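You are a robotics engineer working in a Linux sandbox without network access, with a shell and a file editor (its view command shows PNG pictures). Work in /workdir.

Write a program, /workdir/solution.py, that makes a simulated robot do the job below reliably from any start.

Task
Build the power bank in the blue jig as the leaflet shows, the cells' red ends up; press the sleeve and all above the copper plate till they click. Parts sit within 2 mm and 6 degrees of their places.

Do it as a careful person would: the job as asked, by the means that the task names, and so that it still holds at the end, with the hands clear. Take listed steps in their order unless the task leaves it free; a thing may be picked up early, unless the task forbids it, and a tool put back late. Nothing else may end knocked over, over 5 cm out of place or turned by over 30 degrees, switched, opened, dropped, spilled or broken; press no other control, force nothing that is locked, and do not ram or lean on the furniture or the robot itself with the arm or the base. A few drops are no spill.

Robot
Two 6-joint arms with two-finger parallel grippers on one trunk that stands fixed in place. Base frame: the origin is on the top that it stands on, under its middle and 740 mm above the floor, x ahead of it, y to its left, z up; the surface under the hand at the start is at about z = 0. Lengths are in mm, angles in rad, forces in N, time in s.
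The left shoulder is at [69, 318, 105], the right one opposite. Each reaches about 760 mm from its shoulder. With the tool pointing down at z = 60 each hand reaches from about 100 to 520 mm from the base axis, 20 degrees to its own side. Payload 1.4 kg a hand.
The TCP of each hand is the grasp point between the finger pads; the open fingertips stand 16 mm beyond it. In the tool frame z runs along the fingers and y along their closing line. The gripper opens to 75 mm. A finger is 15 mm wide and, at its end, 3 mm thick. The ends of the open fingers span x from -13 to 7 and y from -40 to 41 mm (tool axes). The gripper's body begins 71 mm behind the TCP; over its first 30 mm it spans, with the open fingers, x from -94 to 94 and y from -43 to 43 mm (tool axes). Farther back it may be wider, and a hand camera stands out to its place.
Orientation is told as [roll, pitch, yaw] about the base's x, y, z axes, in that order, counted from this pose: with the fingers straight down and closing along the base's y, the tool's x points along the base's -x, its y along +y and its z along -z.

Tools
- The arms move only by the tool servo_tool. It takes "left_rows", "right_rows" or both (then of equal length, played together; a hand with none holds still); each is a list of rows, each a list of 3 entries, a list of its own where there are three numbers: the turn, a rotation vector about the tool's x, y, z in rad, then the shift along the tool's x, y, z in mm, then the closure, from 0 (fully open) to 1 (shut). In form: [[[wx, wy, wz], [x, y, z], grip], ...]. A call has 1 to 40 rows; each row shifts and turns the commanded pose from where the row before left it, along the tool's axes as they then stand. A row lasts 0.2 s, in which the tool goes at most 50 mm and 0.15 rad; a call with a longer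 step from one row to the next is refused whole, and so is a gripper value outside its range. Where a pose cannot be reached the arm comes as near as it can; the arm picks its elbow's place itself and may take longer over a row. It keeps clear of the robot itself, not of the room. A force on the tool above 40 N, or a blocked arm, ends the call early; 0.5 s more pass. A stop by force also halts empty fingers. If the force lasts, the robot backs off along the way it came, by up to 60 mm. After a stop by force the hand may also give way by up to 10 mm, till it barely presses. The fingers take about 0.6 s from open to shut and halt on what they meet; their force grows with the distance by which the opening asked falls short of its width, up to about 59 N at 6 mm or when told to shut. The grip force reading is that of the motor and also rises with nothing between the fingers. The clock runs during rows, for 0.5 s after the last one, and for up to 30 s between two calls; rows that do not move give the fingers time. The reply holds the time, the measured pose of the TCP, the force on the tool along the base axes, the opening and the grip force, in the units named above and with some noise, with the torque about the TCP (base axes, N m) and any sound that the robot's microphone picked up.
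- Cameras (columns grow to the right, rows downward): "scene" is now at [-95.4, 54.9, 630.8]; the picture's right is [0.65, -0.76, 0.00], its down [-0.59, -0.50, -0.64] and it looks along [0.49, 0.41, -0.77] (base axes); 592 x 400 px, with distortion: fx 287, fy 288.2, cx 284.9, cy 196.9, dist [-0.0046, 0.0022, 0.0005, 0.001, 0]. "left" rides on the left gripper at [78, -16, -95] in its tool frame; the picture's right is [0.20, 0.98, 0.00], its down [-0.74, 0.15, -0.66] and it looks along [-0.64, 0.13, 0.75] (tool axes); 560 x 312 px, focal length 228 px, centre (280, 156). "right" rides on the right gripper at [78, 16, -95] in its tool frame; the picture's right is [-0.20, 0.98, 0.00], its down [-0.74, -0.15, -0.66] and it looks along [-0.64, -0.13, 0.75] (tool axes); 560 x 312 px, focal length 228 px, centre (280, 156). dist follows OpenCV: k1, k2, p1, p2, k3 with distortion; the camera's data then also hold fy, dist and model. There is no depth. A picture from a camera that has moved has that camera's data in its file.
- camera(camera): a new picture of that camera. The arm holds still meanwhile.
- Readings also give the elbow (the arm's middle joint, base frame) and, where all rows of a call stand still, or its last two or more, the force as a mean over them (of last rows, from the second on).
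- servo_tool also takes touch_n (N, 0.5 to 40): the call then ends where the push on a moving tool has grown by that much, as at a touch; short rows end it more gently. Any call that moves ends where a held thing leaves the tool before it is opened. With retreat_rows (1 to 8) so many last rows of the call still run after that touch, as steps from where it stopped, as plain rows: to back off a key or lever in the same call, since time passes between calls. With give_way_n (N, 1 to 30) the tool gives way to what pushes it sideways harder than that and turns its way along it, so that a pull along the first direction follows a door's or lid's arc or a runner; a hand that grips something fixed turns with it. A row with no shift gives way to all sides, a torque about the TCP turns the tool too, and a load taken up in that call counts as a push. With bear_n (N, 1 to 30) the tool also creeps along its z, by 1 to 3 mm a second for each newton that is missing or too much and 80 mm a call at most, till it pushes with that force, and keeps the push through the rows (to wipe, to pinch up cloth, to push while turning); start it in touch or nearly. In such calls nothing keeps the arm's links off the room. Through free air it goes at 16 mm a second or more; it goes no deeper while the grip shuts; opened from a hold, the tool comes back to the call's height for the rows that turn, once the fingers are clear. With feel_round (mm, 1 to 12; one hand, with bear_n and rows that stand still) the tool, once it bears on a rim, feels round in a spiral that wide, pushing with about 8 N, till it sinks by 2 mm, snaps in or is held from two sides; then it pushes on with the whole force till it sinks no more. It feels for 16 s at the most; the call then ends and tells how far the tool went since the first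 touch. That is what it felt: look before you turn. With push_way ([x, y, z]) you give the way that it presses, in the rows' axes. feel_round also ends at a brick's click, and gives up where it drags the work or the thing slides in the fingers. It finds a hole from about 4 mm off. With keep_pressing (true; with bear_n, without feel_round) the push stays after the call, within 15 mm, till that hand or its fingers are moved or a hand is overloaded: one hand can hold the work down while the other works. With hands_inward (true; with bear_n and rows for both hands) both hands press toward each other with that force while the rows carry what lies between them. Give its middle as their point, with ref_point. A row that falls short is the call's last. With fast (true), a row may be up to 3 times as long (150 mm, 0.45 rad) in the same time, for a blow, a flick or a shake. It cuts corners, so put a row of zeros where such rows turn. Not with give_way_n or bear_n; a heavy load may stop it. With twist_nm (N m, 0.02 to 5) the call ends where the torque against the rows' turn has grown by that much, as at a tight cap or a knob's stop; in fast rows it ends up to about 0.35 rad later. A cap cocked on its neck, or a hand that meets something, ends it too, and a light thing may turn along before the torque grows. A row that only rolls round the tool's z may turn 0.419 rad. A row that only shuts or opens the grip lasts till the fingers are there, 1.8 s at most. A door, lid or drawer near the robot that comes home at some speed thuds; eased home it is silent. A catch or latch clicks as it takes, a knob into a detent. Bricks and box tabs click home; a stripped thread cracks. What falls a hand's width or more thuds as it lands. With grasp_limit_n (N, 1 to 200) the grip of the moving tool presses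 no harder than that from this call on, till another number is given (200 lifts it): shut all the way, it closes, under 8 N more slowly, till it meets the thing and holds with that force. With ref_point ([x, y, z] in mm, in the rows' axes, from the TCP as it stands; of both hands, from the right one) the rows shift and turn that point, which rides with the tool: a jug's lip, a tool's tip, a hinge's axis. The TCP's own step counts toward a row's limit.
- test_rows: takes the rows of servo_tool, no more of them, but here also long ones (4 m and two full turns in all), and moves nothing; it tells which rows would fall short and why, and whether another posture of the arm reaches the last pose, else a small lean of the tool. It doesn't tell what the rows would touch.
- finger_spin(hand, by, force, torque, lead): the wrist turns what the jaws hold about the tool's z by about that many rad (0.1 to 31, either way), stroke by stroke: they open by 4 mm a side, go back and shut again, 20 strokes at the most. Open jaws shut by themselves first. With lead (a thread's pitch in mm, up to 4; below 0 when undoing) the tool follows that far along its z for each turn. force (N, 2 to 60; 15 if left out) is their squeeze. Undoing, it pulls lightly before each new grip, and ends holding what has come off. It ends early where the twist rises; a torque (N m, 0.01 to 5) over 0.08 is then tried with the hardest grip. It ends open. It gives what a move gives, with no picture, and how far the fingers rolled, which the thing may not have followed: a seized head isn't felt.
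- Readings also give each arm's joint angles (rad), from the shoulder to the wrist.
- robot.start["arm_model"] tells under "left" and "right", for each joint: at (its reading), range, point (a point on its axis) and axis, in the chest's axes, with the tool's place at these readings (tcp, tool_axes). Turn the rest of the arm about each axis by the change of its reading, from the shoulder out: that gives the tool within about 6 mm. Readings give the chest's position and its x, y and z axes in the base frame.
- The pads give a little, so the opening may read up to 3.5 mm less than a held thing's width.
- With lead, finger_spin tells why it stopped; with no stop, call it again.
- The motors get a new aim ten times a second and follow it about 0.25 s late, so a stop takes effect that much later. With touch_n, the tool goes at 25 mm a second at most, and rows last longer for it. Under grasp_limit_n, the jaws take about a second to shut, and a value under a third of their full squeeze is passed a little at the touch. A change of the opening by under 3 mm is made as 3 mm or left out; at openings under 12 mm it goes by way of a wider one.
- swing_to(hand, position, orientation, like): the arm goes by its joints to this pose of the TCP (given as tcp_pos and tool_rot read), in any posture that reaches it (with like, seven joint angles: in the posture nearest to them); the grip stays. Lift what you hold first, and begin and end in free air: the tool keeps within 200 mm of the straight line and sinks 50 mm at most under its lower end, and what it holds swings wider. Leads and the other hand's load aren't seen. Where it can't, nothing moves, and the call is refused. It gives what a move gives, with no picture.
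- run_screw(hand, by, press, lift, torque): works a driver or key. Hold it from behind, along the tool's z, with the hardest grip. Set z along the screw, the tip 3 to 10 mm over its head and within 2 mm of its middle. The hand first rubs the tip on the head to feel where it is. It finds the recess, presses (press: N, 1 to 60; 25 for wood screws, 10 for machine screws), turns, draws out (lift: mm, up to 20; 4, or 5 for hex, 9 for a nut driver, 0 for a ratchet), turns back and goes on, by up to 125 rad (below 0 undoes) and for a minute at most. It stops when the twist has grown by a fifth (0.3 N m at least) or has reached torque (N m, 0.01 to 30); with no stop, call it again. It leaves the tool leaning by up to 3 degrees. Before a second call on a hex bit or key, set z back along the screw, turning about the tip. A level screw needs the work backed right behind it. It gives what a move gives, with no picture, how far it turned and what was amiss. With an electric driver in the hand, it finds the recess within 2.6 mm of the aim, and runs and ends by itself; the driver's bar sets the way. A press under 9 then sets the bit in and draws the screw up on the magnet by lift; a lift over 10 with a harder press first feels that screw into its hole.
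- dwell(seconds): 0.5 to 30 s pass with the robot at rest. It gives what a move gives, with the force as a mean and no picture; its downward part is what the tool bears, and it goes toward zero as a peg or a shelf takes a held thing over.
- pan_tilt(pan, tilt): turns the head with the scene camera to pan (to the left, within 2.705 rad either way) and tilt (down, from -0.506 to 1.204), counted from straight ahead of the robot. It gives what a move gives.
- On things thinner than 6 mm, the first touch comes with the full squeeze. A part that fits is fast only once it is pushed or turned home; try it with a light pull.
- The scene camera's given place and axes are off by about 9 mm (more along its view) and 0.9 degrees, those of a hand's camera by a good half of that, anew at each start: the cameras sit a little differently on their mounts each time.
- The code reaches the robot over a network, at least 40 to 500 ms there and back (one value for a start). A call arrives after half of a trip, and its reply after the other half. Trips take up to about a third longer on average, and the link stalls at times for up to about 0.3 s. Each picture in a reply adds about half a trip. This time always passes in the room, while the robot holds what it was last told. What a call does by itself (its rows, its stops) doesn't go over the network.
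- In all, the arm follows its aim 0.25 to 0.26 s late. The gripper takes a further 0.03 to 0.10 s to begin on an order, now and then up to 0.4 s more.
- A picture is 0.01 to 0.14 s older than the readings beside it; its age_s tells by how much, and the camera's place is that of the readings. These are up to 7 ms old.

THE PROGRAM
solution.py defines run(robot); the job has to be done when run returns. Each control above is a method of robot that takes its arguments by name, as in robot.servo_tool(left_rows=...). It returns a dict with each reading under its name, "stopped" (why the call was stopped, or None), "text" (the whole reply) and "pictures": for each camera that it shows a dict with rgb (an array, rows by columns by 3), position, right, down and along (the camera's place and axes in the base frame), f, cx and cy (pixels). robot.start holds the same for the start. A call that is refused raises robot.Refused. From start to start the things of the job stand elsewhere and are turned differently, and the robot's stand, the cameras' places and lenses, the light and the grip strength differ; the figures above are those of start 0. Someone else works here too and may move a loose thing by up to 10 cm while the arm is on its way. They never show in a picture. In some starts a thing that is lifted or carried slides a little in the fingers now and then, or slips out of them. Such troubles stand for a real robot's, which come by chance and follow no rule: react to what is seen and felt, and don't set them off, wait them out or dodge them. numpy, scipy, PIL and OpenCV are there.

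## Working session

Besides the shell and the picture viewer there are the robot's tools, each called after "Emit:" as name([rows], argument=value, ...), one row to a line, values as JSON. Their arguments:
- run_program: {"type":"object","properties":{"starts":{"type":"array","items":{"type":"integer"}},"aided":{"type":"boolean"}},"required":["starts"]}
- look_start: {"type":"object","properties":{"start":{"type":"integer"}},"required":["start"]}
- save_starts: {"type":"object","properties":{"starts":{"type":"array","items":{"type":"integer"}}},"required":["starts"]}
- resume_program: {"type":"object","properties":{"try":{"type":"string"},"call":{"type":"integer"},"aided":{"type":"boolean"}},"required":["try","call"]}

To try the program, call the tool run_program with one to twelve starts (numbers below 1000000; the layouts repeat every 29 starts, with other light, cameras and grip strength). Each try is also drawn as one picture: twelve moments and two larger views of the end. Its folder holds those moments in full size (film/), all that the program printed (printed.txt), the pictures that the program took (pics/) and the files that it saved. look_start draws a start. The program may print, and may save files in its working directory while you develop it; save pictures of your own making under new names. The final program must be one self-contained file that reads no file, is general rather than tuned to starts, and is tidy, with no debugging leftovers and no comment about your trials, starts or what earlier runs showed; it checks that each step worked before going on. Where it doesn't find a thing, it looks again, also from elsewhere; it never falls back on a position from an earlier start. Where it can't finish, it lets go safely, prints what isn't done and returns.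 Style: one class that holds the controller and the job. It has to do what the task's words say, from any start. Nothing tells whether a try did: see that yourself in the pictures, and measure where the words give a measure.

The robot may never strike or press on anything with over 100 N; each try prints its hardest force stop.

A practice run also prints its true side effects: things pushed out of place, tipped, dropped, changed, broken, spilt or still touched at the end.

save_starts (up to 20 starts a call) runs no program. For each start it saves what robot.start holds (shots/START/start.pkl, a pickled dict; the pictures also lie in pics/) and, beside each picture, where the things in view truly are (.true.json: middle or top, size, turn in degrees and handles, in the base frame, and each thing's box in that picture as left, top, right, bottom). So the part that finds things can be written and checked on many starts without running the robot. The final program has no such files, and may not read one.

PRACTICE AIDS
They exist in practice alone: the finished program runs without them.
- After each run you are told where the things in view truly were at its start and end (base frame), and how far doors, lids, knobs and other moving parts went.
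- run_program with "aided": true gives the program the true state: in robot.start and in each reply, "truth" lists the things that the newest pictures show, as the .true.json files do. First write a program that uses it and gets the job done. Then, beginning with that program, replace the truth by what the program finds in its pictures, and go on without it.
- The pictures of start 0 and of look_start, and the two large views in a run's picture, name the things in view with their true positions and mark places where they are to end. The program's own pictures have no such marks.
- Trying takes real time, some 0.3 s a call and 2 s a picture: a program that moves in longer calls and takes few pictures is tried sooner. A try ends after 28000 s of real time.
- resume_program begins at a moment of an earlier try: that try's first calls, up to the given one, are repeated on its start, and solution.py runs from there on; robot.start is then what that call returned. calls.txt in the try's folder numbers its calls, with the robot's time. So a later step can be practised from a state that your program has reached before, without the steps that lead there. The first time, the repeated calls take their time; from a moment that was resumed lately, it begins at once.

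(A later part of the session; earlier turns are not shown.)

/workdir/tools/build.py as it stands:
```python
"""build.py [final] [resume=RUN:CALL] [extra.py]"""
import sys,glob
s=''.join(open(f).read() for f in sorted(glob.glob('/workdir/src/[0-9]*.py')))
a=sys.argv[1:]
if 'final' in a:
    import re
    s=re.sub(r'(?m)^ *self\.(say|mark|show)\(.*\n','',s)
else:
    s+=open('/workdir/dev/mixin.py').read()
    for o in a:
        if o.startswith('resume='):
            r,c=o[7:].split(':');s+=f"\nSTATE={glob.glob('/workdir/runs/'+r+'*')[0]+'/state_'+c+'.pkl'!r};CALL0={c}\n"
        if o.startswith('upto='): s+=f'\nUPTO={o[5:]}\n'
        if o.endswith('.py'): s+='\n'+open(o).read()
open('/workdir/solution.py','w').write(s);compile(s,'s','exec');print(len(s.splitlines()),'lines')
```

```bash
cd /workdir && python tools/build.py && wc -l src/*.py solution.py && ls runs 2>/dev/null | tail -5; ls | head -50
```

```text
2458 lines
   108 src/00_head.py
   146 src/05_shapes.py
    22 src/08_class.py
   175 src/10_arms.py
   401 src/20_vision.py
   261 src/30_motion.py
   473 src/40_survey.py
   218 src/45_plan.py
   496 src/50_hands.py
    96 src/60_job.py
     3 src/90_run.py
  2458 solution.py
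  4857 total
029_start93
029_start94
029_start95
029_start96
029_start99
dev
pics
runs
shots
solution.py
src
start0
tools
view
```

```bash
cd /workdir && cat src/50_hands.py
```

```text
    # ------------------------------------------------------------------ picking

    def over(self, arm, tool):
        """The readings that have the hand over a pose, with all of it above every loose thing; or None."""
        joints = self.reach(arm, tool, 0.0)
        return None if joints is None else self.climb(arm, joints, CRUISE + 6)[-1]

    def hover(self, arm, tool):
        joints = self.over(arm, tool)
        return joints is not None and self.travel(arm, joints)

    def sink(self, arm, tool):
        """Takes the tool down to a pose, along the way on which it would climb from there."""
        joints = self.reach(arm, tool, 0.0)
        if joints is None:
            return False
        path = self.climb(arm, joints, self.lowest(arm, arm.goal) - 6)
        return self.follow(arm, self.line(arm.goal, path[-1])[1:-1:3] + path[::-1])

    def rise(self, arm, height=CRUISE + 6):
        """Lifts the hand straight up, gently at first, till it is above a height."""
        path = self.climb(arm, arm.joints, height)
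        return len(path) < 2 or self.follow(arm, [path[0] * (1 - k) + path[1] * k for k in (0.2, 0.5)] + path[1:])

    def height_over(self, arm, tool):
        return self.tool_at(arm, arm.joints)[2, 3] - tool[2, 3]

    def land(self, arm, tool, tolerance):
        """Brings the tool down on a pose, again if it comes to rest too far off; whether it got there."""
        for _ in range(4):
            moved = self.glide(arm, tool, 4)
            miss = gap(tool, self.tool_at(arm, arm.joints))[3:]
            self.say("  land", miss)
            if not moved or miss[2] > 5 or (np.abs(miss @ tool[:3, :3]) < tolerance).all():
                break
        return miss[2] < 4.5 and norm(miss[:2]) < 4

    def level_of(self, name, place):
        """The height of the level on which a part in this pose would rest."""
        middle = Z * self.models[name].top / 2
        return carry(place, middle)[2] - carry(self.rested(name, place, 0), middle)[2]

    def settled(self, view, name, place, level=None):
        """A fitted pose, moved along its line of sight till it rests: on the table unless it is clearly higher."""
        own = self.level_of(name, place)
        if level is None:
            level = own if own > 2.2 or not self.small(name) and own > -3.5 else np.clip(own, -1.0, 1.5)
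        ray = carry(place, Z * self.models[name].top / 2) - view.pose[:3, 3]
        return pose(ray * (level - own) / ray[2]) @ raised(self.rested(name, place, 0), own)

    def support(self, points):
        """The height of the table, or of what may bear a small part, under each point."""
        heights = np.zeros(len(points))
        for thing in self.things:
            if thing.name in BEARERS:
                model = self.models[thing.name]
                own = self.height_at(model, model.heights, carry(inverse(thing.pose), points))
                heights = np.maximum(heights, (own > 0) * (own + thing.pose[2, 3]))
        return heights

    def room_under(self, arm, tool):
        """How far the bare hand can sink from a pose before it meets the table or what may bear a small part."""
        joints = self.reach(arm, tool, 0.0)
        if joints is None:
            return np.inf
        balls = self.balls_of(arm, joints, arm.opening)
        return (balls[:, 2] - balls[:, 3] - self.support(balls[:, :3])).min()

    def ground(self, arm, views, thing, place, tool):
        """The pose of a part too small for a picture to tell its distance, by feeling for what it rests on."""
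        name, drop = thing.name, self.room_under(arm, tool)
        if drop > 14 or self.reach(arm, raised(tool, -drop - 3), 0.0) is None or not self.glide(arm, raised(tool, 9), 7):
            return place
        error = self.touch(arm, raised(tool, -drop), 0) + 0.3
        self.relax(arm)
        self.say("  ground", drop, error, self.level_of(name, place))
        if not -4.2 < error < 5.5:
            return place
        found, half = self.agree(views, thing, place), Z * self.models[name].top / 2
        floors = error + np.r_[0, self.support(carry(place, [half]))] - self.level_of(name, found.pose)
        rise, slope = floors[np.abs(floors).argmin()], np.r_[np.cross(found.pose[:3, :3] @ half, Z), Z]
        moved = nudge(found.pose, found.doubt @ slope * rise / (slope @ found.doubt @ slope + 0.8 ** 2))
        grounded = raised(self.rested(name, moved, 0), self.level_of(name, found.pose) + rise)
        self.say("  grounded", rise, gap(place, grounded) * [57, 57, 57, 1, 1, 1])
        return grounded

    def agree(self, views, thing, place):
        """The pose near a given one that best explains several views of a part, with its mean quality."""
        parts, doubt, qualities = [(thing.name, np.eye(4))], spread(2, 15, 3, 2), []
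        for view in views + views[:-1]:
            others = self.before(view, parts, place, self.around(thing), 10)
            found = self.grade(view, parts, self.fit(view, parts, place, doubt, others), others)
            place, doubt = found.pose, found.doubt + spread(0.2, 1, 0.7, 0.5)
            qualities.append(found.quality)
        return Record(name=thing.name, pose=place, doubt=found.doubt, quality=np.mean(qualities[-len(views):]))

    def put_right(self, thing, place):
        self.forget(thing, 0)
        self.add(thing.name, place, *self.unrest(thing.name))

    def stands_so(self, views, thing):
        """Whether views from two sides bear out how a round part rests; its record is put right in any case."""
        name, axis, point = thing.name, thing.pose[:3, 2], self.middle(thing) * (1, 1, 0)
        places = [thing.pose, flat(*point)] + [self.swapped(name, flat(*point))] * (name in MARKS)
        guesses = [(place, 0) for place in places + self.fallen(name, point, np.arctan2(axis[1], axis[0]))]
        known, self.things = self.things, [other for other in self.things if other is not thing]
        places = [self.settled(view, name, found.pose) for view in views for found in self.best_fits(view, name, guesses, 12)]
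        fits = [self.agree(views, thing, place) for place in [thing.pose] + places]
        self.things = known
        for found in fits:
            if found.pose[:3, 2] @ axis < -0.5:
                found.pose = self.swapped(name, found.pose)
        best = max(fits, key=lambda found: found.quality + 0.03 * (found.pose[:3, 2] @ axis > 0.93))
        self.say("  stands", [(round(float(r.quality), 2), round(float(r.pose[:3, 2] @ axis), 1)) for r in fits])
        if best.quality < self.models[name].fair:
            return True
        if name in MARKS and self.wrong_end(views, name, best.pose):
            best.pose = self.swapped(name, best.pose)
        if best.pose[:3, 2] @ axis > 0.93:
            thing.pose = pose(self.middle(best) - self.middle(thing)) @ thing.pose
            return True
        self.say("  RIVAL")
        self.put_right(thing, self.settled(views[-1], name, best.pose))
        return False

    def spot(self, view, thing):
        """The resting pose of a loose part as a view shows it; None, and the part is forgotten, if it is gone."""
        found, name = self.sight(view, thing), thing.name
        self.say("  spot", name, found.quality, found.share, gap(thing.pose, found.pose) * [57, 57, 57, 1, 1, 1])
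        self.show(view, [found], "spot " + name)
        if found.quality < self.models[name].fair and found.score < (0.28 if self.small(name) else 0.55):
            self.say("  GONE", name)
            self.forget(thing)
            return None
        return self.settled(view, name, found.pose)

    def forget(self, thing, worth=1.0):
        """Drops a part that is not where it was, and makes the table round that place worth a look."""
        if thing in self.things:
            self.things.remove(thing)
        thing.proof, self.views = -1, []
        self.interest += worth * np.exp(-(norm(self.table[:, :2] - thing.pose[:2, 3]) / 110) ** 2)

    def suspect(self, thing):
        """Drops a part that could not be taken; where that has happened twice, its like is no longer believed in."""
        self.suspects.append(thing)
        self.forget(thing)

    def approach(self, plan):
        """Brings the open fingers round a part, by pictures from above and from close by; its pose, or None."""
        arm, grasp, thing = plan.arm, plan.grasp, plan.thing
        spin, tool = inverse(thing.pose) @ plan.pick.place, plan.pick.place @ grasp.tool
        self.use(arm)
        self.set_fingers(arm, plan.pick.opening)
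        restless = not PARTS[thing.name].turns and (thing.name != "cell" or self.lying(thing))
        over = self.over(arm, tool)
        aside = [self.look(arm)] if over is not None and restless and self.go_round(arm, thing, over) else []
        if not self.hover(arm, tool):
            self.say("  NOWAY")
            return None
        views = [self.look(arm)]
        self.scan(views[0], thing if restless else None)
        if restless and thing in self.things and not self.stands_so(aside + views, thing):
            return None
        for height in (22, 0):
            place = self.spot(views[0], thing) if thing in self.things else self.forget(thing)
            if place is None:
                return None
            tool = place @ spin @ grasp.tool
            if self.reach(arm, tool, 0.0) is None or self.clearance(arm, tool, plan.pick.opening, self.obstacles(arm, [thing]), (3, 10, 25, 55)) < -1:
                self.say("  BLOCKED")
                return None
            if height and self.height_over(arm, tool) > 45:
                if not self.sink(arm, raised(tool, height)):
                    return None
                views.insert(0, self.look(arm))
        if restless:
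            place = self.ground(arm, views, thing, place, tool)
            tool = place @ spin @ grasp.tool
        elif thing.name == "cell" and all(self.wrong_end([view], "cell", place) for view in views):
            self.say("  UPENDED")
            self.put_right(thing, self.swapped("cell", place))
            return None
        tolerance = (1.5, 1.5, 0.7 if PARTS[thing.name].level else 1.2)
        return place @ spin if self.glide(arm, raised(tool, 5 if restless else 9), 7) and self.land(arm, tool, tolerance) else None

    def pick(self, plan):
        """Takes a part into the hand and lifts it; False if it is not held."""
        arm, grasp, thing = plan.arm, plan.grasp, plan.thing
        plan.origin = self.approach(plan)
        if plan.origin is not None:
            self.set_fingers(arm, 0, grasp_limit_n=GRIP)
        if plan.origin is None or not -4.5 < arm.opening - grasp.width < 2:
            self.say("  MISSED", thing.name, arm.opening)
            self.failures.append((arm.name, plan.pick.place @ grasp.tool))
            if plan.origin is not None:
                self.dropped.add(thing.name)
                self.suspect(thing)
            self.set_fingers(arm, plan.pick.opening)
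            self.rise(arm)
            return False
        held, planned = inverse(self.tool_at(arm, arm.joints)) @ plan.origin, inverse(grasp.tool)
        arm.held = thing.name, pose(np.where(Y, planned[:3, 3], held[:3, 3]), planned[:3, :3])
        arm.taken, arm.width = arm.held[1], arm.opening
        self.things.remove(thing)
        self.views = []
        self.rise(arm)
        return self.holds(arm)

    def holds(self, arm):
        """Whether the hand still has its part; if not, the table under it is to be searched."""
        if arm.held and arm.opening < arm.width - 3:
            self.say("  LOST", arm.held[0])
            self.forget(Record(pose=self.tool_at(arm, arm.joints)))
            self.dropped.add(arm.held[0])
            arm.held = None
            self.mark("lost")
        return arm.held is not None

    def sight_load(self, view, arm):
        """Measures how the held part sits in the hand; far from how it was taken only on clear evidence."""
        name, start = arm.held[0], view.tool @ pose(TIP)
        parts, axes = [(name, pose(-TIP) @ arm.taken)], np.kron(np.eye(2), view.tool[:3, :3])
        small = self.small(name)
        tilts = (0.5, 0.5) if small else (min(1.5, 30 / abs(PARTS[name].tip)), 8)
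        narrow, wide = (axes @ np.diag(np.r_[np.radians([0.6, tilt, 0.6]), shift, 0.6, depth] ** 2) @ axes.T
                        for tilt, shift, depth in zip(tilts, (1.2, 1.2 if small else 6), (0.8, 6)))
        self.mask_fingers(view, 1)
        offers = self.search(view, parts, start, 6 if small else 12, 0.15 * (not small), axes=view.tool[:3, [2, 0, 1]])
        fits = [self.fit(view, parts, start, narrow, widths=(3, 2, 1, 0.6))]
        fits += [self.fit(view, parts, start, narrow, first=first) for _, first in offers if not small]
        found = max(fits, key=lambda fit: fit.score - norm(gap(start, fit.pose)[3:]) ** 2 / max(fit.count, 1))
        slid = max((self.fit(view, parts, start, wide, first=first) for _, first in offers), key=lambda fit: fit.score, default=found)
        self.say("  load", name, found.score, found.count, gap(pose(TIP), inverse(view.tool) @ found.pose) * [57, 57, 57, 1, 1, 1], "wide", slid.score, slid.count, gap(pose(TIP), inverse(view.tool) @ slid.pose) * [57, 57, 57, 1, 1, 1])
        if slid.score > found.score + 0.1 + 3 / max(slid.count, 1):
            self.say("  SLID")
            found, arm.taken = slid, inverse(view.tool) @ slid.pose @ parts[0][1]
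        arm.held = name, inverse(view.tool) @ found.pose @ parts[0][1]
        return found

    # ------------------------------------------------------------------ pressing

    def give(self, arm):
        """By how much the commands must lead the soft joints for the load or the fingertips to press down with 1 N."""
        points, ways, tool = self.true_chain(arm, arm.joints)
        return np.cross(ways, carry(tool, arm.held[1][:3, 3] if arm.held else TIP) - points) @ -Z / STIFFNESS

    def bear(self, arm, tool, shifts, forces=LIGHT):
        """Leads the tool through some shifts from a pose while it presses straight down."""
        give, path = self.give(arm), [self.reach(arm, pose(shift) @ tool, 0.0) for shift in shifts]
        path = [joints + give * force for joints, force in zip(path, np.broadcast_to(forces, len(path))) if joints is not None]
        return bool(path) and self.follow(arm, path, free=False)

    def touch(self, arm, tool, height):
        """Comes down to a height over a pose and bears lightly there; the height that it sinks to, if it can."""
        moved = self.bear(arm, tool, np.outer(height + np.array([3, 1, 0, 0, 0]), Z), np.array([0, 0, 0.4, 1, 1]) * LIGHT)
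        return self.height_over(arm, tool) if moved else np.inf

    def relax(self, arm):
        return self.follow(arm, list(np.linspace(arm.goal, arm.joints, 3)[1:]), free=False)

    def press(self, arm, most=np.inf):
        """Pushes straight down, harder and harder till something clicks; whether it did."""
        heard, rest = self.clicks, arm.joints
        for force in PUSHES:
            goal = arm.joints + self.give(arm) * force
            moved = self.follow(arm, [(arm.goal + goal) / 2, goal, goal], free=False)
            self.say("    press", force, gap(self.tool_at(arm, rest), self.tool_at(arm, arm.joints))[3:], self.robot.log[-1][2][arm.name + "_force"], self.clicks - heard)
            if not moved or self.clicks > heard or force >= most:
                break
        self.follow(arm, list(np.linspace(arm.goal, rest, 4)[1:]), free=False)
        return self.clicks > heard

    @staticmethod
    def spiral(radii, height):
        """Shifts along a level spiral that takes one turn from each radius to the next."""
        turns = np.arange(1, 8 * len(radii) - 7) / 8
        radius = np.interp(turns, np.arange(len(radii)), radii)
        return np.c_[radius * np.cos(2 * np.pi * turns), radius * np.sin(2 * np.pi * turns), np.full(len(turns), height)]

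    def rub(self, arm, tool, rim, level):
        """Rubs the load round on the rim of its seat, which it touches at some level, till it has clearly sunk in."""
        for radii in RUBS:
            on_rim = max(rim - 2.5, level - 2) < self.height_over(arm, tool) < rim + 4
            if not on_rim or not self.bear(arm, tool, self.spiral(radii, level + 0.3)):
                break
            self.say("    rub", radii[-1], gap(tool, self.tool_at(arm, arm.joints))[2:] * [57, 1, 1, 1] - [0, 0, 0, rim])

    def let_go(self, arm, opening):
        """Opens the fingers on a part that no longer bears; returns its name and pose."""
        self.relax(arm)
        name, place = arm.held[0], self.tool_at(arm, arm.joints) @ arm.held[1]
        self.set_fingers(arm, opening)
        arm.held = None
        return name, place

    def put_down(self, arm, place, opening):
        """Sets the held part down at a pose and enters it there; False if it could not be done."""
        if not self.hover(arm, place @ inverse(arm.held[1])) or not self.holds(arm):
            self.say("  NOWAY")
            self.failures.append((arm.name, place @ inverse(arm.held[1])))
            return False
        view = self.look(arm)
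        load = self.sight_load(view, arm)
        self.show(view, [load], "put")
        tool, level = place @ inverse(arm.held[1]), np.inf
        tool = raised(tool, max(-self.room_under(arm, tool), 0))
        if self.sink(arm, raised(tool, 9)) and self.holds(arm):
            level = self.touch(arm, tool, 0.5)
            level = self.touch(arm, tool, level - 1) if level < -2 else level
        self.say("  put", level)
        if level > 11 or not self.holds(arm):
            self.failures.append((arm.name, tool))
            self.rise(arm)
            return False
        name, actual = self.let_go(arm, opening)
        self.add(name, self.rested(name, actual, place[2, 3] * (place[2, 3] > 12 and place[2, 2] > 0.5)), *self.unrest(name))
        self.views = []
        self.rise(arm)
        return True

    def set_aside(self, plan):
        """Frees the hand of a part that did not get to its place: where it came from, else on a free spot."""
        arm, origin = plan.arm, plan.origin
        if not self.holds(arm) or self.put_down(arm, origin, plan.pick.opening):
            return
        rest = pose(-self.middle(Record(name=plan.thing.name, pose=origin)) * (1, 1, 0) - Z * self.level_of(plan.thing.name, origin)) @ origin
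        places = [(cost, flat(*point, 0, k * np.pi / 6) @ rest) for cost, point in self.free_spots(plan.thing) for k in range(12)]
        for _ in range(3):
            put = self.best_put(arm, plan.grasp, places, self.obstacles(arm), 15, 0, PLAN_LIMIT)
            if put.cost == np.inf or not self.holds(arm) or self.put_down(arm, put.place, put.opening):
                break
        self.release(arm)

    def release(self, arm):
        """Lowers a part that is still in the hand as far as it can go, right there, and lets go of it."""
        if self.holds(arm):
            self.say("  ABANDON")
            tool, boxes = self.tool_at(arm, arm.joints), self.obstacles(arm)
            while (lower := self.reach(arm, raised(tool, -2), 0.0)) is not None and self.room(arm, lower, boxes) > 0:
                tool = raised(tool, -2)
            self.glide(arm, tool, 6)
            self.dropped.add(arm.held[0])
            self.forget(Record(pose=self.let_go(arm, arm.opening + 12)[1]))
            self.rise(arm)

    # ------------------------------------------------------------------ seating

    def sight_stack(self, view, others):
        """The jig's pose as a view shows it by the parts on it, which have some play."""
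        back = inverse(self.jig.pose)
        parts = [(part.name, back @ part.pose) for part in self.stack]
        others = others + self.before(view, parts, self.jig.pose, [(other.name, other.pose) for other in self.loose()], 5)
        whole = self.fit(view, parts, self.jig.pose, self.doubt_in(view, self.jig) + spread(0.1, 0.3, 0.7, 0.3), others, widths=(3, 2, 1, 0.6))
        own = self.fit(view, parts[1:] or parts, whole.pose, spread(0.1, 0.6, 0.8, 0.3), others)
        self.say("  stack", whole.score, whole.count, gap(self.jig.pose, whole.pose) * [57, 57, 57, 1, 1, 1], own.score, own.count, gap(whole.pose, own.pose)[2:] * [57, 1, 1, 1])
        return own

    def aim(self, arm, offset):
        """The tool's pose that puts the held part at an offset from the jig, by a new picture."""
        view = self.look(arm)
        load = self.sight_load(view, arm)
        stack = self.sight_stack(view, [(arm.held[0], view.tool @ arm.held[1])])
        self.show(view, [load, stack], "aim " + arm.held[0])
        return stack.pose @ offset @ inverse(arm.held[1])

    def confined(self, arm, tool, offset):
        """Whether a picture shows the held part over its seat while the hand tugs it sideways."""
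        level, way = self.height_over(arm, tool) + 0.3, unit(tool[:3, 0] * 0.6 + tool[:3, 1]) * (1, 1, 0)
        self.bear(arm, tool, [way * shift + Z * level for shift in (3, 6, 9, 9)], 0.7 * LIGHT)
        miss = gap(self.aim(arm, offset), self.tool_at(arm, arm.joints))[3:]
        self.say("  tug", miss)
        self.bear(arm, tool, [way * shift + Z * level for shift in (4, 0)])
        return norm(miss[:2]) < 2.2

    def reseat_load(self, arm, height):
        """Corrects a small load's place by a felt height, along the line of sight, on which a picture tells little."""
        tool = self.tool_at(arm, arm.joints)
        ray = arm.taken[:3, 3] - arm.mount[:3, 3]
        arm.taken = pose(-ray * np.clip(height, -7, 7) / (tool[2, :3] @ ray)) @ arm.taken

    def insert(self, arm, tool, offset, width):
        """One attempt to bring the held part home from just over its seat; whether it worked."""
        name, part, heard = arm.held[0], PARTS[arm.held[0]], self.clicks
        stop = min(self.stop_over(arm, tool, width, self.obstacles(arm)), part.entry - 1.5)
        level = self.touch(arm, tool, part.entry + 0.5)
        self.say("    touch", gap(tool, self.tool_at(arm, arm.joints))[2:] * [57, 1, 1, 1] - [0, 0, 0, part.entry])
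        self.rub(arm, tool, part.entry, level)
        for force in (1, 1.5, 2.5) if part.entry - stop > 4.5 else ():
            level = self.height_over(arm, tool)
            if not stop + 1.5 < level < part.entry - 1.2:
                break
            depths = np.linspace(level, stop + 2 * (stop > 7), int((level - stop) / 5) + 2)
            self.bear(arm, tool, np.vstack([np.outer(depths, Z), self.spiral((4, 0), depths[-1])]), force * LIGHT)
        level = self.height_over(arm, tool)
        self.say("  down", stop, level)
        if not self.holds(arm):
            return False
        if self.small(name):
            if self.clicks == heard and not (level < part.entry + 4 and self.press(arm, 24)):
                self.reseat_load(arm, (level - part.entry) * (not -1.5 - 2 * (name == "button") < level - part.entry < 1.5))
            return self.clicks > heard
        if level > part.entry + 4:
            return False
        if part.click and name != "port cover":
            return self.clicks > heard or self.press(arm)
        if name in ("cell", "copper plate"):
            return level < 0.6 * part.entry
        return self.confined(arm, tool, offset)

    def work_in(self, plan, offset):
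        """Brings the held part from above the stack into its seat, in several attempts; whether it is there."""
        arm, name = plan.arm, plan.thing.name
        part, tool = PARTS[name], self.aim(arm, offset)
        aside = self.jig.pose[:3, :3] @ (2, np.copysign(3, offset[1, 3]), 0) * (name == "cell")
        if aside.any():
            self.glide(arm, pose(aside + Z * self.height_over(arm, tool)) @ tool)
        self.sink(arm, pose(aside + Z * (part.entry + 6)) @ tool)
        for yaw in YAW_TRIALS if part.turns else (0, 0, 0):
            if not self.holds(arm):
                break
            tool = self.aim(arm, offset @ flat(0, 0, 0, yaw))
            self.mark("aimed " + name)
            if self.insert(arm, tool, offset, plan.grasp.width):
                return True
            self.say("  AGAIN", name)
            self.relax(arm)
            self.glide(arm, raised(tool, max(self.height_over(arm, tool), part.entry) + 7), 4)
        return False

    def push_cover(self, arm, tool):
        """Presses the port cover home with shut fingers: it is too low to be pressed while it is held."""
        top = raised(tool, self.models["port cover"].top - PARTS["port cover"].tip)
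        self.set_fingers(arm, 0)
        self.sink(arm, raised(top, 9))
        for _ in range(2):
            if self.touch(arm, top, 2) < 8 and self.press(arm):
                break
        self.rise(arm, self.stack_top() + 20)
        self.set_fingers(arm, 40)

    def seat(self, plan, seat):
        """Brings the held part to its seat, presses it if it is to click, and lets go; False if it is not there."""
        arm, name, heard = plan.arm, plan.thing.name, self.clicks
        part, offset = PARTS[name], inverse(self.jig.pose) @ seat
        above = max(self.stack_top() + 18 - seat[2, 3], part.entry + 15)
        if not self.hover(arm, raised(seat @ inverse(arm.held[1]), above)) or not self.holds(arm):
            self.say("  NOWAY")
            self.failures.append((arm.name, seat @ plan.grasp.tool))
            return False
        home, tool = self.work_in(plan, offset), self.tool_at(arm, arm.joints)
        if not home and self.holds(arm):
            plan.refused = True
            self.rise(arm, self.stack_top() + 12)
            return False
        if home:
            self.let_go(arm, plan.put.opening)
        thing = self.add(name, seat, built=True)
        self.rise(arm, max(self.stack_top(), seat[2, 3] + self.models[name].top) + 12)
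        miss = self.check(arm, thing, 0 if home else self.models[name].fair)
        if name == "port cover" and home and self.in_place(miss) and self.clicks == heard:
            self.push_cover(arm, tool)
            miss = self.check(arm, thing, 0)
        if self.in_place(miss) and (self.clicks > heard or not part.click):
            self.stack.append(thing)
            return True
        self.say("  NOT SEATED", name, miss)
        self.forget(thing)
        if miss is not None:
            self.add(name, flat(*nudge(seat, miss)[:3, 3], yaw_of(nudge(seat, miss))), *self.unrest(name))
        return False

    @staticmethod
    def in_place(miss):
        return miss is not None and norm(miss[:2]) < 0.13 and norm(miss[3:5]) < 3.5 and -4 < miss[5] < 5.5

    def check(self, arm, thing, least):
        """How far a part that has left the hand is from its seat, by up to three views; None if none shows it."""
        parts, miss = [(thing.name, np.eye(4))], None
        for number in range(3):
            if number and not self.go_round(arm, thing, arm.joints):
                break
            view = self.look(arm)
            moved = self.sight_stack(view, [(thing.name, thing.pose)]).pose @ inverse(self.jig.pose)
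            others, seat = [(part.name, moved @ part.pose) for part in self.stack], moved @ thing.pose
            near = self.grade(view, parts, self.fit(view, parts, seat, spread(2, 2, 1, 3), others, widths=(3, 2, 1, 0.6)), others)
            far = self.locate(view, parts, seat, spread(4, 4, 4, 4), 9, 0.08 * (not self.small(thing.name)), others)
            found = far if far.score > near.score + 0.2 else near
            self.say("  check", found.score, found.quality, found.count, gap(seat, found.pose) * [57, 57, 57, 1, 1, 1], far.score)
            self.show(view, [found], "check " + thing.name)
            if found.score > 0.25 and found.quality >= least:
                miss = gap(seat, found.pose)
                if self.in_place(miss):
                    break
        return miss
```

```bash
cd /workdir && cat src/00_head.py | sed -n 1,108p; sed -n 95,146p src/05_shapes.py; cat src/60_job.py
```

```text
"""Builds the power bank in the blue jig, as its leaflet shows.

The arms' readings are some degrees off, so the program first calibrates each arm on
pictures of the jig. From then on it finds every part by fitting a model of its edges
to the hand camera's picture, and guides part and seat together by the same means.
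Lengths are in mm, angles in rad, poses are 4 x 4 matrices in the base frame.
"""
import itertools
from types import SimpleNamespace as Record

import cv2
import numpy as np
from scipy.spatial.transform import Rotation

X, Y, Z = np.eye(3)
DOWN = np.diag([-1.0, 1.0, -1.0])
SIDE = {"left": -1, "right": 1}
JOINT_LOW = np.array([-2.583, -1.535, 0.035, -1.535, 0.035, -2.059])
JOINT_HIGH = np.array([3.019, 2.059, 3.054, 1.535, 3.106, 2.059])
LINKS = np.array([[20, 0, 0], [0, 0, 264], [-60, 0, 245], [0, 0, 74], [0, 0, 0], [44, 0, 166.35]])
# An arm's errors: six joint offsets, four joints' sag under the hand, the whole arm's shift,
# the camera's turn and the camera's shift.
ERRORS = 19
ERROR_MEAN = np.r_[np.zeros(6), np.radians([0.12, 0, 0.5, 0.5]), np.zeros(9)]
ERROR_SPREAD = np.r_[np.radians([1.5, 1.5, 1.5, 3, 2.5, 2.5, 0.1, 0.1, 0.15, 0.25]), 13, 10, 8,
                     np.radians([0.5] * 3), 5, 5, 5]
JOINT_PLAY = np.radians([0.11, 0.08, 0.08, 0.1, 0.1, 0.1])
PARK = np.array([0, -0.45, 1.05, 1.3, 1.57, 0])
CRUISE = 80  # above every loose thing
FRICTION = np.radians(0.2)  # by which a joint trails its command
STIFFNESS = np.array([80, 80, 80, 10, 10, 10]) * 1000  # N mm to the rad


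def turn(vector):
    return cv2.Rodrigues(np.asarray(vector, float))[0]


def turn_of(matrix):
    return Rotation.from_matrix(matrix[:3, :3]).as_rotvec()


def pose(place=(0, 0, 0), axes=np.eye(3)):
    matrix = np.eye(4)
    matrix[:3, :3], matrix[:3, 3] = axes, place
    return matrix


def flat(x, y, z=0.0, yaw=0.0):
    return pose((x, y, z), turn(Z * yaw))


def raised(matrix, height):
    return pose(Z * height) @ matrix


def inverse(matrix):
    return pose(-matrix[:3, :3].T @ matrix[:3, 3], matrix[:3, :3].T)


def carry(matrix, points):
    return np.asarray(points) @ matrix[:3, :3].T + matrix[:3, 3]


def nudge(matrix, twist):
    """Turns a pose about its own origin by twist[:3] and shifts it by twist[3:]."""
    return pose(matrix[:3, 3] + twist[3:], turn(twist[:3]) @ matrix[:3, :3])


def gap(first, second):
    """The twist that nudges the first pose onto the second."""
    return np.r_[turn_of(second[:3, :3] @ first[:3, :3].T), second[:3, 3] - first[:3, 3]]


def yaw_of(matrix):
    return np.arctan2(matrix[1, 0], matrix[0, 0])


def wrap(angle, period=2 * np.pi):
    return (angle + period / 2) % period - period / 2


def norm(vectors):
    return np.sqrt(np.einsum("...i,...i", vectors, vectors, dtype=float))


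def unit(vectors):
    return vectors / (norm(vectors)[..., None] + 1e-12)


def spread(tilt, yaw, across, height):
    """Covariance of a twist, from standard deviations in degrees and mm."""
    return np.diag(np.r_[np.radians([tilt, tilt, yaw]), across, across, height] ** 2)


def block(colour, length, width, low, high, x=0.0, y=0.0, corner=0.0, kind="solid"):
    """One layer of a shape: a rounded rectangle that is solid, a hole or only a mark."""
    return Record(colour=colour, length=length, width=width, low=low, high=high, x=x, y=y,
                  corner=corner, kind=kind)


def disc(colour, diameter, low, high, x=0.0, y=0.0, kind="solid"):
    return block(colour, diameter, diameter, low, high, x, y, diameter / 2, kind)


def mirrored(x, y):
    return sorted({(a * x, b * y) for a in (-1, 1) for b in (-1, 1)})


    "button": [disc("red", 9.7, 0, 13.6)],
    "rack": [block("wood", 180.0, 88.0, 0, 20.0)]
    + [disc("wood", 20.1, 2, 20.0, x, y, "hole") for x, y in mirrored(23.0, 23.0) + mirrored(69.0, 23.0)],
    "tray": [block("wood", 180.0, 220.0, 0, 8.0)],
    "next tray": [block("wood", 150.0, 220.0, 0, 8.0)],
    "foot": [block("slate", 70.0, 200.0, 0, 3.0, corner=6.0)]
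    + [disc("slate", 6.2, 0, 3.0, x, y, "hole") for x, y in mirrored(20, 50) + mirrored(20, 90)],
    "post": [disc("finger", 84, 0, 400)],
}


def kind_of(turns, level, cues, width, tip, on, seat, entry, click=False):
    """What the job needs to know of a part.

    turns: in how many ways round it fits (0: any); level: the height at which it is kept;
    cues: colour, height and size of the patches that give it away;
    width: across which it is held; tip: the fingertips' height on it;
    on, seat: the part that guides it and its place on that; entry: how deep it is guided."""
    return Record(turns=turns, level=level, cues=cues, width=width, tip=tip, on=on, seat=seat,
                  entry=entry, click=click)


# The parts in the order of the leaflet.
PARTS = {
    "bottom cap": kind_of(2, 0, [("orange", 4, 75)], 56, 1.5, "jig", (0, 0, 12.0), 3.5),
    "spring plate": kind_of(2, 16, [("white", 1, 62)], 45, -1.2, "bottom cap", (0, 0, 2.6), 7.6),
    "cell frame": kind_of(2, 0, [("black", 25, 80)], 45.3, 20, "bottom cap", (0, 0, 3.7), 6.5),
    "cell": kind_of(0, 0, [("red", 65, 9), ("green", 32, 30)], 18.3, 53, "cell frame", (0, 0, 4.0), 34.0),
    "sleeve": kind_of(2, 0, [("grey", 35, 85)], 56, 40, "bottom cap", (0, 0, 6.0), 4.2, True),
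    "copper plate": kind_of(2, 16, [("copper", 1, 50)], 44.7, -1.5, "cell frame", (0, 0, 69.4), 5.6),
    "board": kind_of(1, 16, [("blue", 2, 45)], 40, -2.5, "copper plate", (0, 0, 7.0), 2.4, True),
    "button": kind_of(0, 0, [("red", 7, 12)], 10, 5, "board", (11.1, -10, 1.6), 2.4, True),
    "torch": kind_of(0, 0, [("glint", 12, 10), ("lens", 12, 6)], 13, 4.5, "board", (5.1, 8.1, 1.6), 2.4, True),
    "indicator": kind_of(0, 0, [("cyan", 12, 9), ("black", 7, 18)], 20, 4.5, "board", (-25.1, 0, 1.6), 2.4, True),
    "top cap": kind_of(1, 0, [("orange", 18, 80)], 56, 9, "sleeve", (0, 0, 62.0), 3.6, True),
    "port cover": kind_of(2, 16, [("black", 7, 22)], 13, 4.3, "top cap", (30.8, 0, 19.5), 5.5, True),
}
HOLES = [(x, y, 0) for x in (-32.4, -10.8, 10.8, 32.4) for y in (10.8, -10.8)]  # of the cell frame
BEARERS = ("jig", "bottom cap", "rack", "tray", "foot")  # on which small parts may lie
# How a top's mark differs in its two tones from the rest of the top, and where both lie as shares of the radius.
MARKS = {"torch": ((0, -1), (0.15, 0.35, 0.65), 0.88), "indicator": ((-1, 0), (0.15, 0.35, 0.65), 0.88),
         "cell": ((0.7, 0), (0.5, 0.6, 0.7), 0.15)}
SMALL = ("button", "torch", "indicator")
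GRIP = 55
LIGHT = 2.5  # the force with which a part is rubbed on its seat
RUBS = ((2, 6, 8), (8, 9, 8), (8, 7, 6), (6, 5, 4), (4, 2, 0))  # radii of the turns, call by call
YAW_TRIALS = np.radians([0, 0.6, -0.6, 0, 1.2, -1.2])
PUSHES = (7, 13, 19, 24, 28, 31, 33, 33)
RAISING = {48: 2, 53: 1, 58: 0, 63: 0, 68: 1}  # tilts from a lying part's axis, and what speaks against them
PLAN_LIMIT = 80



    # ------------------------------------------------------------------ the job

    def at_hand(self, name):
        """The loose parts of a kind, the nearest to the jig first; they are searched for if none is known."""
        if not any(thing.proof >= SURE for thing in self.loose(name)):
            self.explore([name])
        if not self.loose(name) and self.suspects:
            while self.suspects:
                self.forget(self.suspects.pop())
            self.explore([name])
        things = [thing for thing in self.loose(name) if thing.proof >= SURE] or self.loose(name)
        return sorted(things, key=lambda thing: norm(self.middle(thing) - self.jig.pose[:3, 3]))

    def shift(self, thing):
        """Stands a part on a free spot from which it can be seated; False if there is no way to."""
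        plan = self.plan_standing(thing) or self.plan_laying(thing)
        self.dropped.add(thing.name)
        self.say("SHIFT", thing.name, thing.pose[:3, 3], plan and (plan.arm.name, plan.cost, plan.put.place[:3, 3], plan.put.place[2, 2], plan.grasp.tool[:3, 2]))
        if plan and self.pick(plan) and not self.put_down(plan.arm, plan.put.place, plan.put.opening):
            self.set_aside(plan)
        return plan is not None

    def riders(self, bearer):
        """The small parts that lie on or in a thing."""
        model = self.models[bearer.name]
        return [thing for thing in self.loose() if self.models[thing.name].radius < 15 and thing is not bearer
                and (np.abs(carry(inverse(bearer.pose), self.middle(thing))[:2]) < model.half + 2).all()]

    def neighbours(self, thing):
        """The loose parts that stand close enough to a part to be in the hand's way, the nearest first."""
        def apart(other):
            return norm(self.middle(other) - self.middle(thing)) - self.models[other.name].radius - self.models[thing.name].radius

        return sorted((other for other in self.loose() if other is not thing and apart(other) < 50), key=apart)

    def turn_button(self):
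        """The button's ends look alike but only one of them clicks: if it will not, it counts as upended."""
        self.say("TURN")
        self.button_tried = True
        for thing in self.loose("button"):
            self.put_right(thing, self.swapped("button", thing.pose))

    def crowd(self):
        """The tall loose parts that stand close enough to the jig to be in the hand's way there."""
        jig = self.boxes([(self.jig.pose, (*self.models["jig"].half, 100), 0)])
        return [thing for thing in self.loose() if self.middle(thing)[2] > 15 and not PARTS[thing.name].level
                and self.measure(jig, carry(thing.pose, self.models[thing.name].skin)).min() < 28]

    def make_way(self, things, seat):
        """Moves one of some parts that cannot go straight to their seat, or what is in the way of that."""
        crowd = self.crowd() if any(self.plan_seating(thing, seat, 0) for thing in things) else []
        if not any(self.shift(thing) for thing in crowd + things + self.neighbours(things[0])):
            for thing in things:
                self.suspect(thing)

    def mount(self, name, hole):
        """Fetches one part and seats it, first moving what is in the way; whether it is done."""
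        refusals, lowest = 0, name in ("bottom cap", "spring plate")
        for _ in range(20):
            if lowest:
                self.explore(SMALL, 10)
            things = self.at_hand(name)
            if not things or refusals > 5:
                break
            if lowest and any(self.shift(rider) for rider in self.riders(things[0]) + self.riders(self.jig)):
                continue
            seat = self.seat_of(name, hole)
            plan = next(filter(None, (self.plan_seating(thing, seat) for thing in things)), None)
            if not plan:
                self.make_way(things, seat)
                continue
            self.say("PLAN", name, plan.arm.name, plan.cost, plan.thing.pose[:3, 3], plan.grasp.tool[:3, 2], plan.pick.opening)
            offset = inverse(self.jig.pose) @ plan.put.place
            if self.pick(plan) and self.seat(plan, self.jig.pose @ offset):
                return True
            self.set_aside(plan)
            refusals += plan.refused
            if plan.refused and name == "button":
                self.turn_button()
        return False

    def build(self):
        """Does the job, step by step, and says what is left if a step cannot be done."""
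        steps = [(name, hole) for name in PARTS for hole in (HOLES if name == "cell" else [(0, 0, 0)])]
        try:
            if self.stack or self.survey():
                self.mark("surveyed")
                while len(self.stack) <= len(steps) and self.mount(*steps[len(self.stack) - 1]):
                    self.mark("built " + self.stack[-1].name)
        finally:
            for arm in self.arms.values():
                self.release(arm)
                self.park(arm)
            undone = [name for name, _ in steps[max(len(self.stack) - 1, 0):]]
            print("Not done: " + ", ".join(undone) if undone else "The power bank is built.")
```

```bash
cd /workdir && cat tools/tr.py | head -30; cat tools/aimtruth.py | head -50; grep -n "aimed spring\|touch\|tug\|AGAIN\|down" 029_start106/log.txt | head -70 | cut -c1-140
```

```text
"""tr.py RUN a b name...: truth of things along calls (only when changed)"""
import pickle,sys,glob,re
d=glob.glob('/workdir/runs/'+sys.argv[1]+'*')[0];L=pickle.load(open(d+'/log.pkl','rb'));a,b=int(sys.argv[2]),int(sys.argv[3]);last=None
m=re.search(r'CALL0=(\d+)',open(d+'/log.txt').read()[:200]);c0=int(m.group(1)) if m else 0
for i,(n,kw,r) in enumerate(L):
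    if not a<=i+c0<=b: continue
    s=' | '.join('%s %s z%s t%s y%s'%(t['name'].split()[-1],[int(x) for x in t['centre'][:2]],[int(x) for x in t['foot_top_z']],t['tilt'],t.get('yaw')) for k in sys.argv[4:] for t in r.get('truth') or [] if k in t['name']).replace(', ',',').replace('.0','')
    if s!=last: print(i+c0,n[:5],len(kw.get('left_rows',kw.get('right_rows',[]))),s,r.get('heard') or '')
    last=s
"""truth of the held/seated part at each shown picture"""
import pickle,sys,glob,re,numpy as np
for run in sys.argv[1:]:
    d=glob.glob('/workdir/runs/'+run+'*')[0];L=pickle.load(open(d+'/log.pkl','rb'));txt=open(d+'/log.txt').read()
    jig=[t for t in L[0][2]['truth'] if 'bottom cap' in t['name']] if 'truth' in L[0][2] else []
    for r in L:
        for t in r[2].get('truth') or []:
            if 'bottom cap' in t['name']: jig=[t]
    J=np.array(jig[0]['centre'][:2]);out=[]
    for n,kind,name in re.findall(r'== MARK (\d+) (aimed|built) ([a-z ]+) cpu',txt):
        i=int(n)-int(re.search(r'#(\d+)',txt).group(1))*0
        while L[i][0]!='camera': i-=1
        ts=[t for t in L[i][2]['truth'] if name.split()[-1] in t['name'] and name.split()[0] in t['name'] and (name!='cell' or 'frame' not in t['name'] and 'rack' not in t['name']) and np.linalg.norm(t['centre'][:2]-J)<45]
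        if ts:
            t=max(ts,key=lambda t:t['centre'][2]);out.append('%s %s d%s z%s t%s y%s'%(kind[0],name,(t['centre'][:2]-J).astype(int).tolist(),[int(z) for z in t['foot_top_z']],t['tilt'],t.get('yaw')))
    print(run,jig[0].get('yaw'),' | '.join(out))grep: 029_start106/log.txt: No such file or directory
```

```bash
cd /workdir && ls runs | tail -12; ls runs/029_start106* | head; grep -n "aimed spring\|touch\|tug\|AGAIN\|down\|PLAN\|rub" runs/029_start106*/log.txt | sed -n 1,75p | cut -c1-130
```

```text
028_start84
028_start90
029_start101
029_start106
029_start113
029_start119
029_start91
029_start93
029_start94
029_start95
029_start96
029_start99
calls.txt
film
film.png
log.pkl
log.txt
pics
printed.txt
show
solution.py
state_107.pkl
452:PLAN bottom cap left 17.69 [358.16 127.97  -0.48] [ 0.  0. -1.] 22
478:    touch [ 0.12  0.05 -0.83 -2.15]
479:    rub 8 [-0.13  1.59 -0.83 -2.18]
480:    rub 8 [-0.13  1.76 -0.62 -2.21]
481:    rub 6 [ 0.05  1.14 -0.79 -2.34]
482:    rub 4 [-0.17  1.05 -0.48 -2.53]
483:  down 0.0 0.97
487:  tug [1.3  2.03 1.41]
488:  AGAIN bottom cap
493:    touch [ 0.03  0.37 -0.73 -1.15]
494:    rub 8 [-0.52  1.9   0.03 -3.29]
495:  down 0.0 0.21
499:  tug [1.2  2.05 1.47]
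500:  AGAIN bottom cap
505:    touch [-0.06 -0.42 -1.   -0.82]
506:    rub 8 [ 0.2   1.59  0.29 -2.57]
507:  down 0.0 0.93
511:  tug [1.42 2.03 1.43]
512:  AGAIN bottom cap
517:    touch [-0.06 -0.32 -1.11 -1.46]
518:    rub 8 [ 0.19  1.89  0.08 -3.31]
519:  down 0.0 0.19
523:  tug [1.26 2.05 1.4 ]
524:  AGAIN bottom cap
529:    touch [-0.34  0.19 -1.48 -0.57]
530:    rub 8 [-0.61  2.01 -0.22 -2.8 ]
531:  down 0.0 0.7
535:  tug [0.94 1.94 1.12]
540:PLAN spring plate left 9.41 [269.77 -43.87  16.69] [-0.14  0.   -0.99] 62
562:== MARK 129 aimed spring plate cpu 50 wall 412 rss 318
563:    touch [-0.02 -0.24 -1.39  0.05]
564:    rub 8 [ 0.2   7.44 -0.18  0.24]
565:    rub 8 [-0.34 10.98 -0.59  0.43]
566:    rub 6 [-0.06  6.26  0.02  0.15]
567:    rub 4 [ 0.11  5.77 -0.45  0.25]
568:    rub 0 [ 0.09  2.39 -0.77 -0.07]
569:  down 6.0 7.53
573:  tug [7.6  0.54 7.75]
574:  AGAIN spring plate
578:== MARK 141 aimed spring plate cpu 51 wall 447 rss 318
579:    touch [ 0.13 -0.5  -0.4  -0.17]
580:    rub 8 [ 0.08  8.65 -0.99 -0.01]
581:    rub 8 [-0.19  9.66  0.27  0.22]
582:    rub 6 [-0.49  2.97  0.11  0.24]
583:    rub 4 [-0.13  4.72 -0.36 -0.19]
584:    rub 0 [ 0.05  1.45 -0.98 -0.5 ]
585:  down 5.0 7.1
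589:  tug [6.85 0.72 7.55]
590:  AGAIN spring plate
594:== MARK 153 aimed spring plate cpu 52 wall 477 rss 318
595:    touch [-0.39 -1.08 -0.98 -0.24]
596:    rub 8 [-0.09  9.14 -0.36 -0.08]
597:    rub 8 [-0.09  4.26 -1.06  0.07]
598:    rub 6 [ 0.12  8.47 -0.46 -0.15]
599:    rub 4 [-0.23  4.54 -0.05 -0.24]
600:    rub 0 [ 0.03  1.57 -0.97 -0.34]
601:  down 5.0 7.26
605:  tug [7.48 0.48 7.71]
606:  AGAIN spring plate
610:== MARK 165 aimed spring plate cpu 52 wall 513 rss 319
611:    touch [0.3  0.16 0.06 0.1 ]
612:    rub 8 [ 0.02  7.25 -0.34  0.17]
613:    rub 8 [ 0.14  9.22 -0.54 -0.13]
614:    rub 6 [ 0.05  7.85 -0.04  0.09]
615:    rub 4 [ 0.2   4.98 -0.08 -0.42]
616:    rub 0 [ 0.25  1.82 -1.51 -0.23]
617:  down 5.0 7.37
621:  tug [5.51 0.82 7.89]
622:  AGAIN spring plate
626:== MARK 177 aimed spring plate cpu 53 wall 546 rss 319
627:    touch [ 0.39  0.45 -0.64 -0.56]
628:    rub 8 [-0.    8.11 -1.22 -0.21]
629:    rub 8 [-0.24  3.04 -0.06  0.16]
630:    rub 6 [-0.19  2.04  0.07  0.15]
631:    rub 4 [-0.38  2.05 -0.92 -0.34]
```

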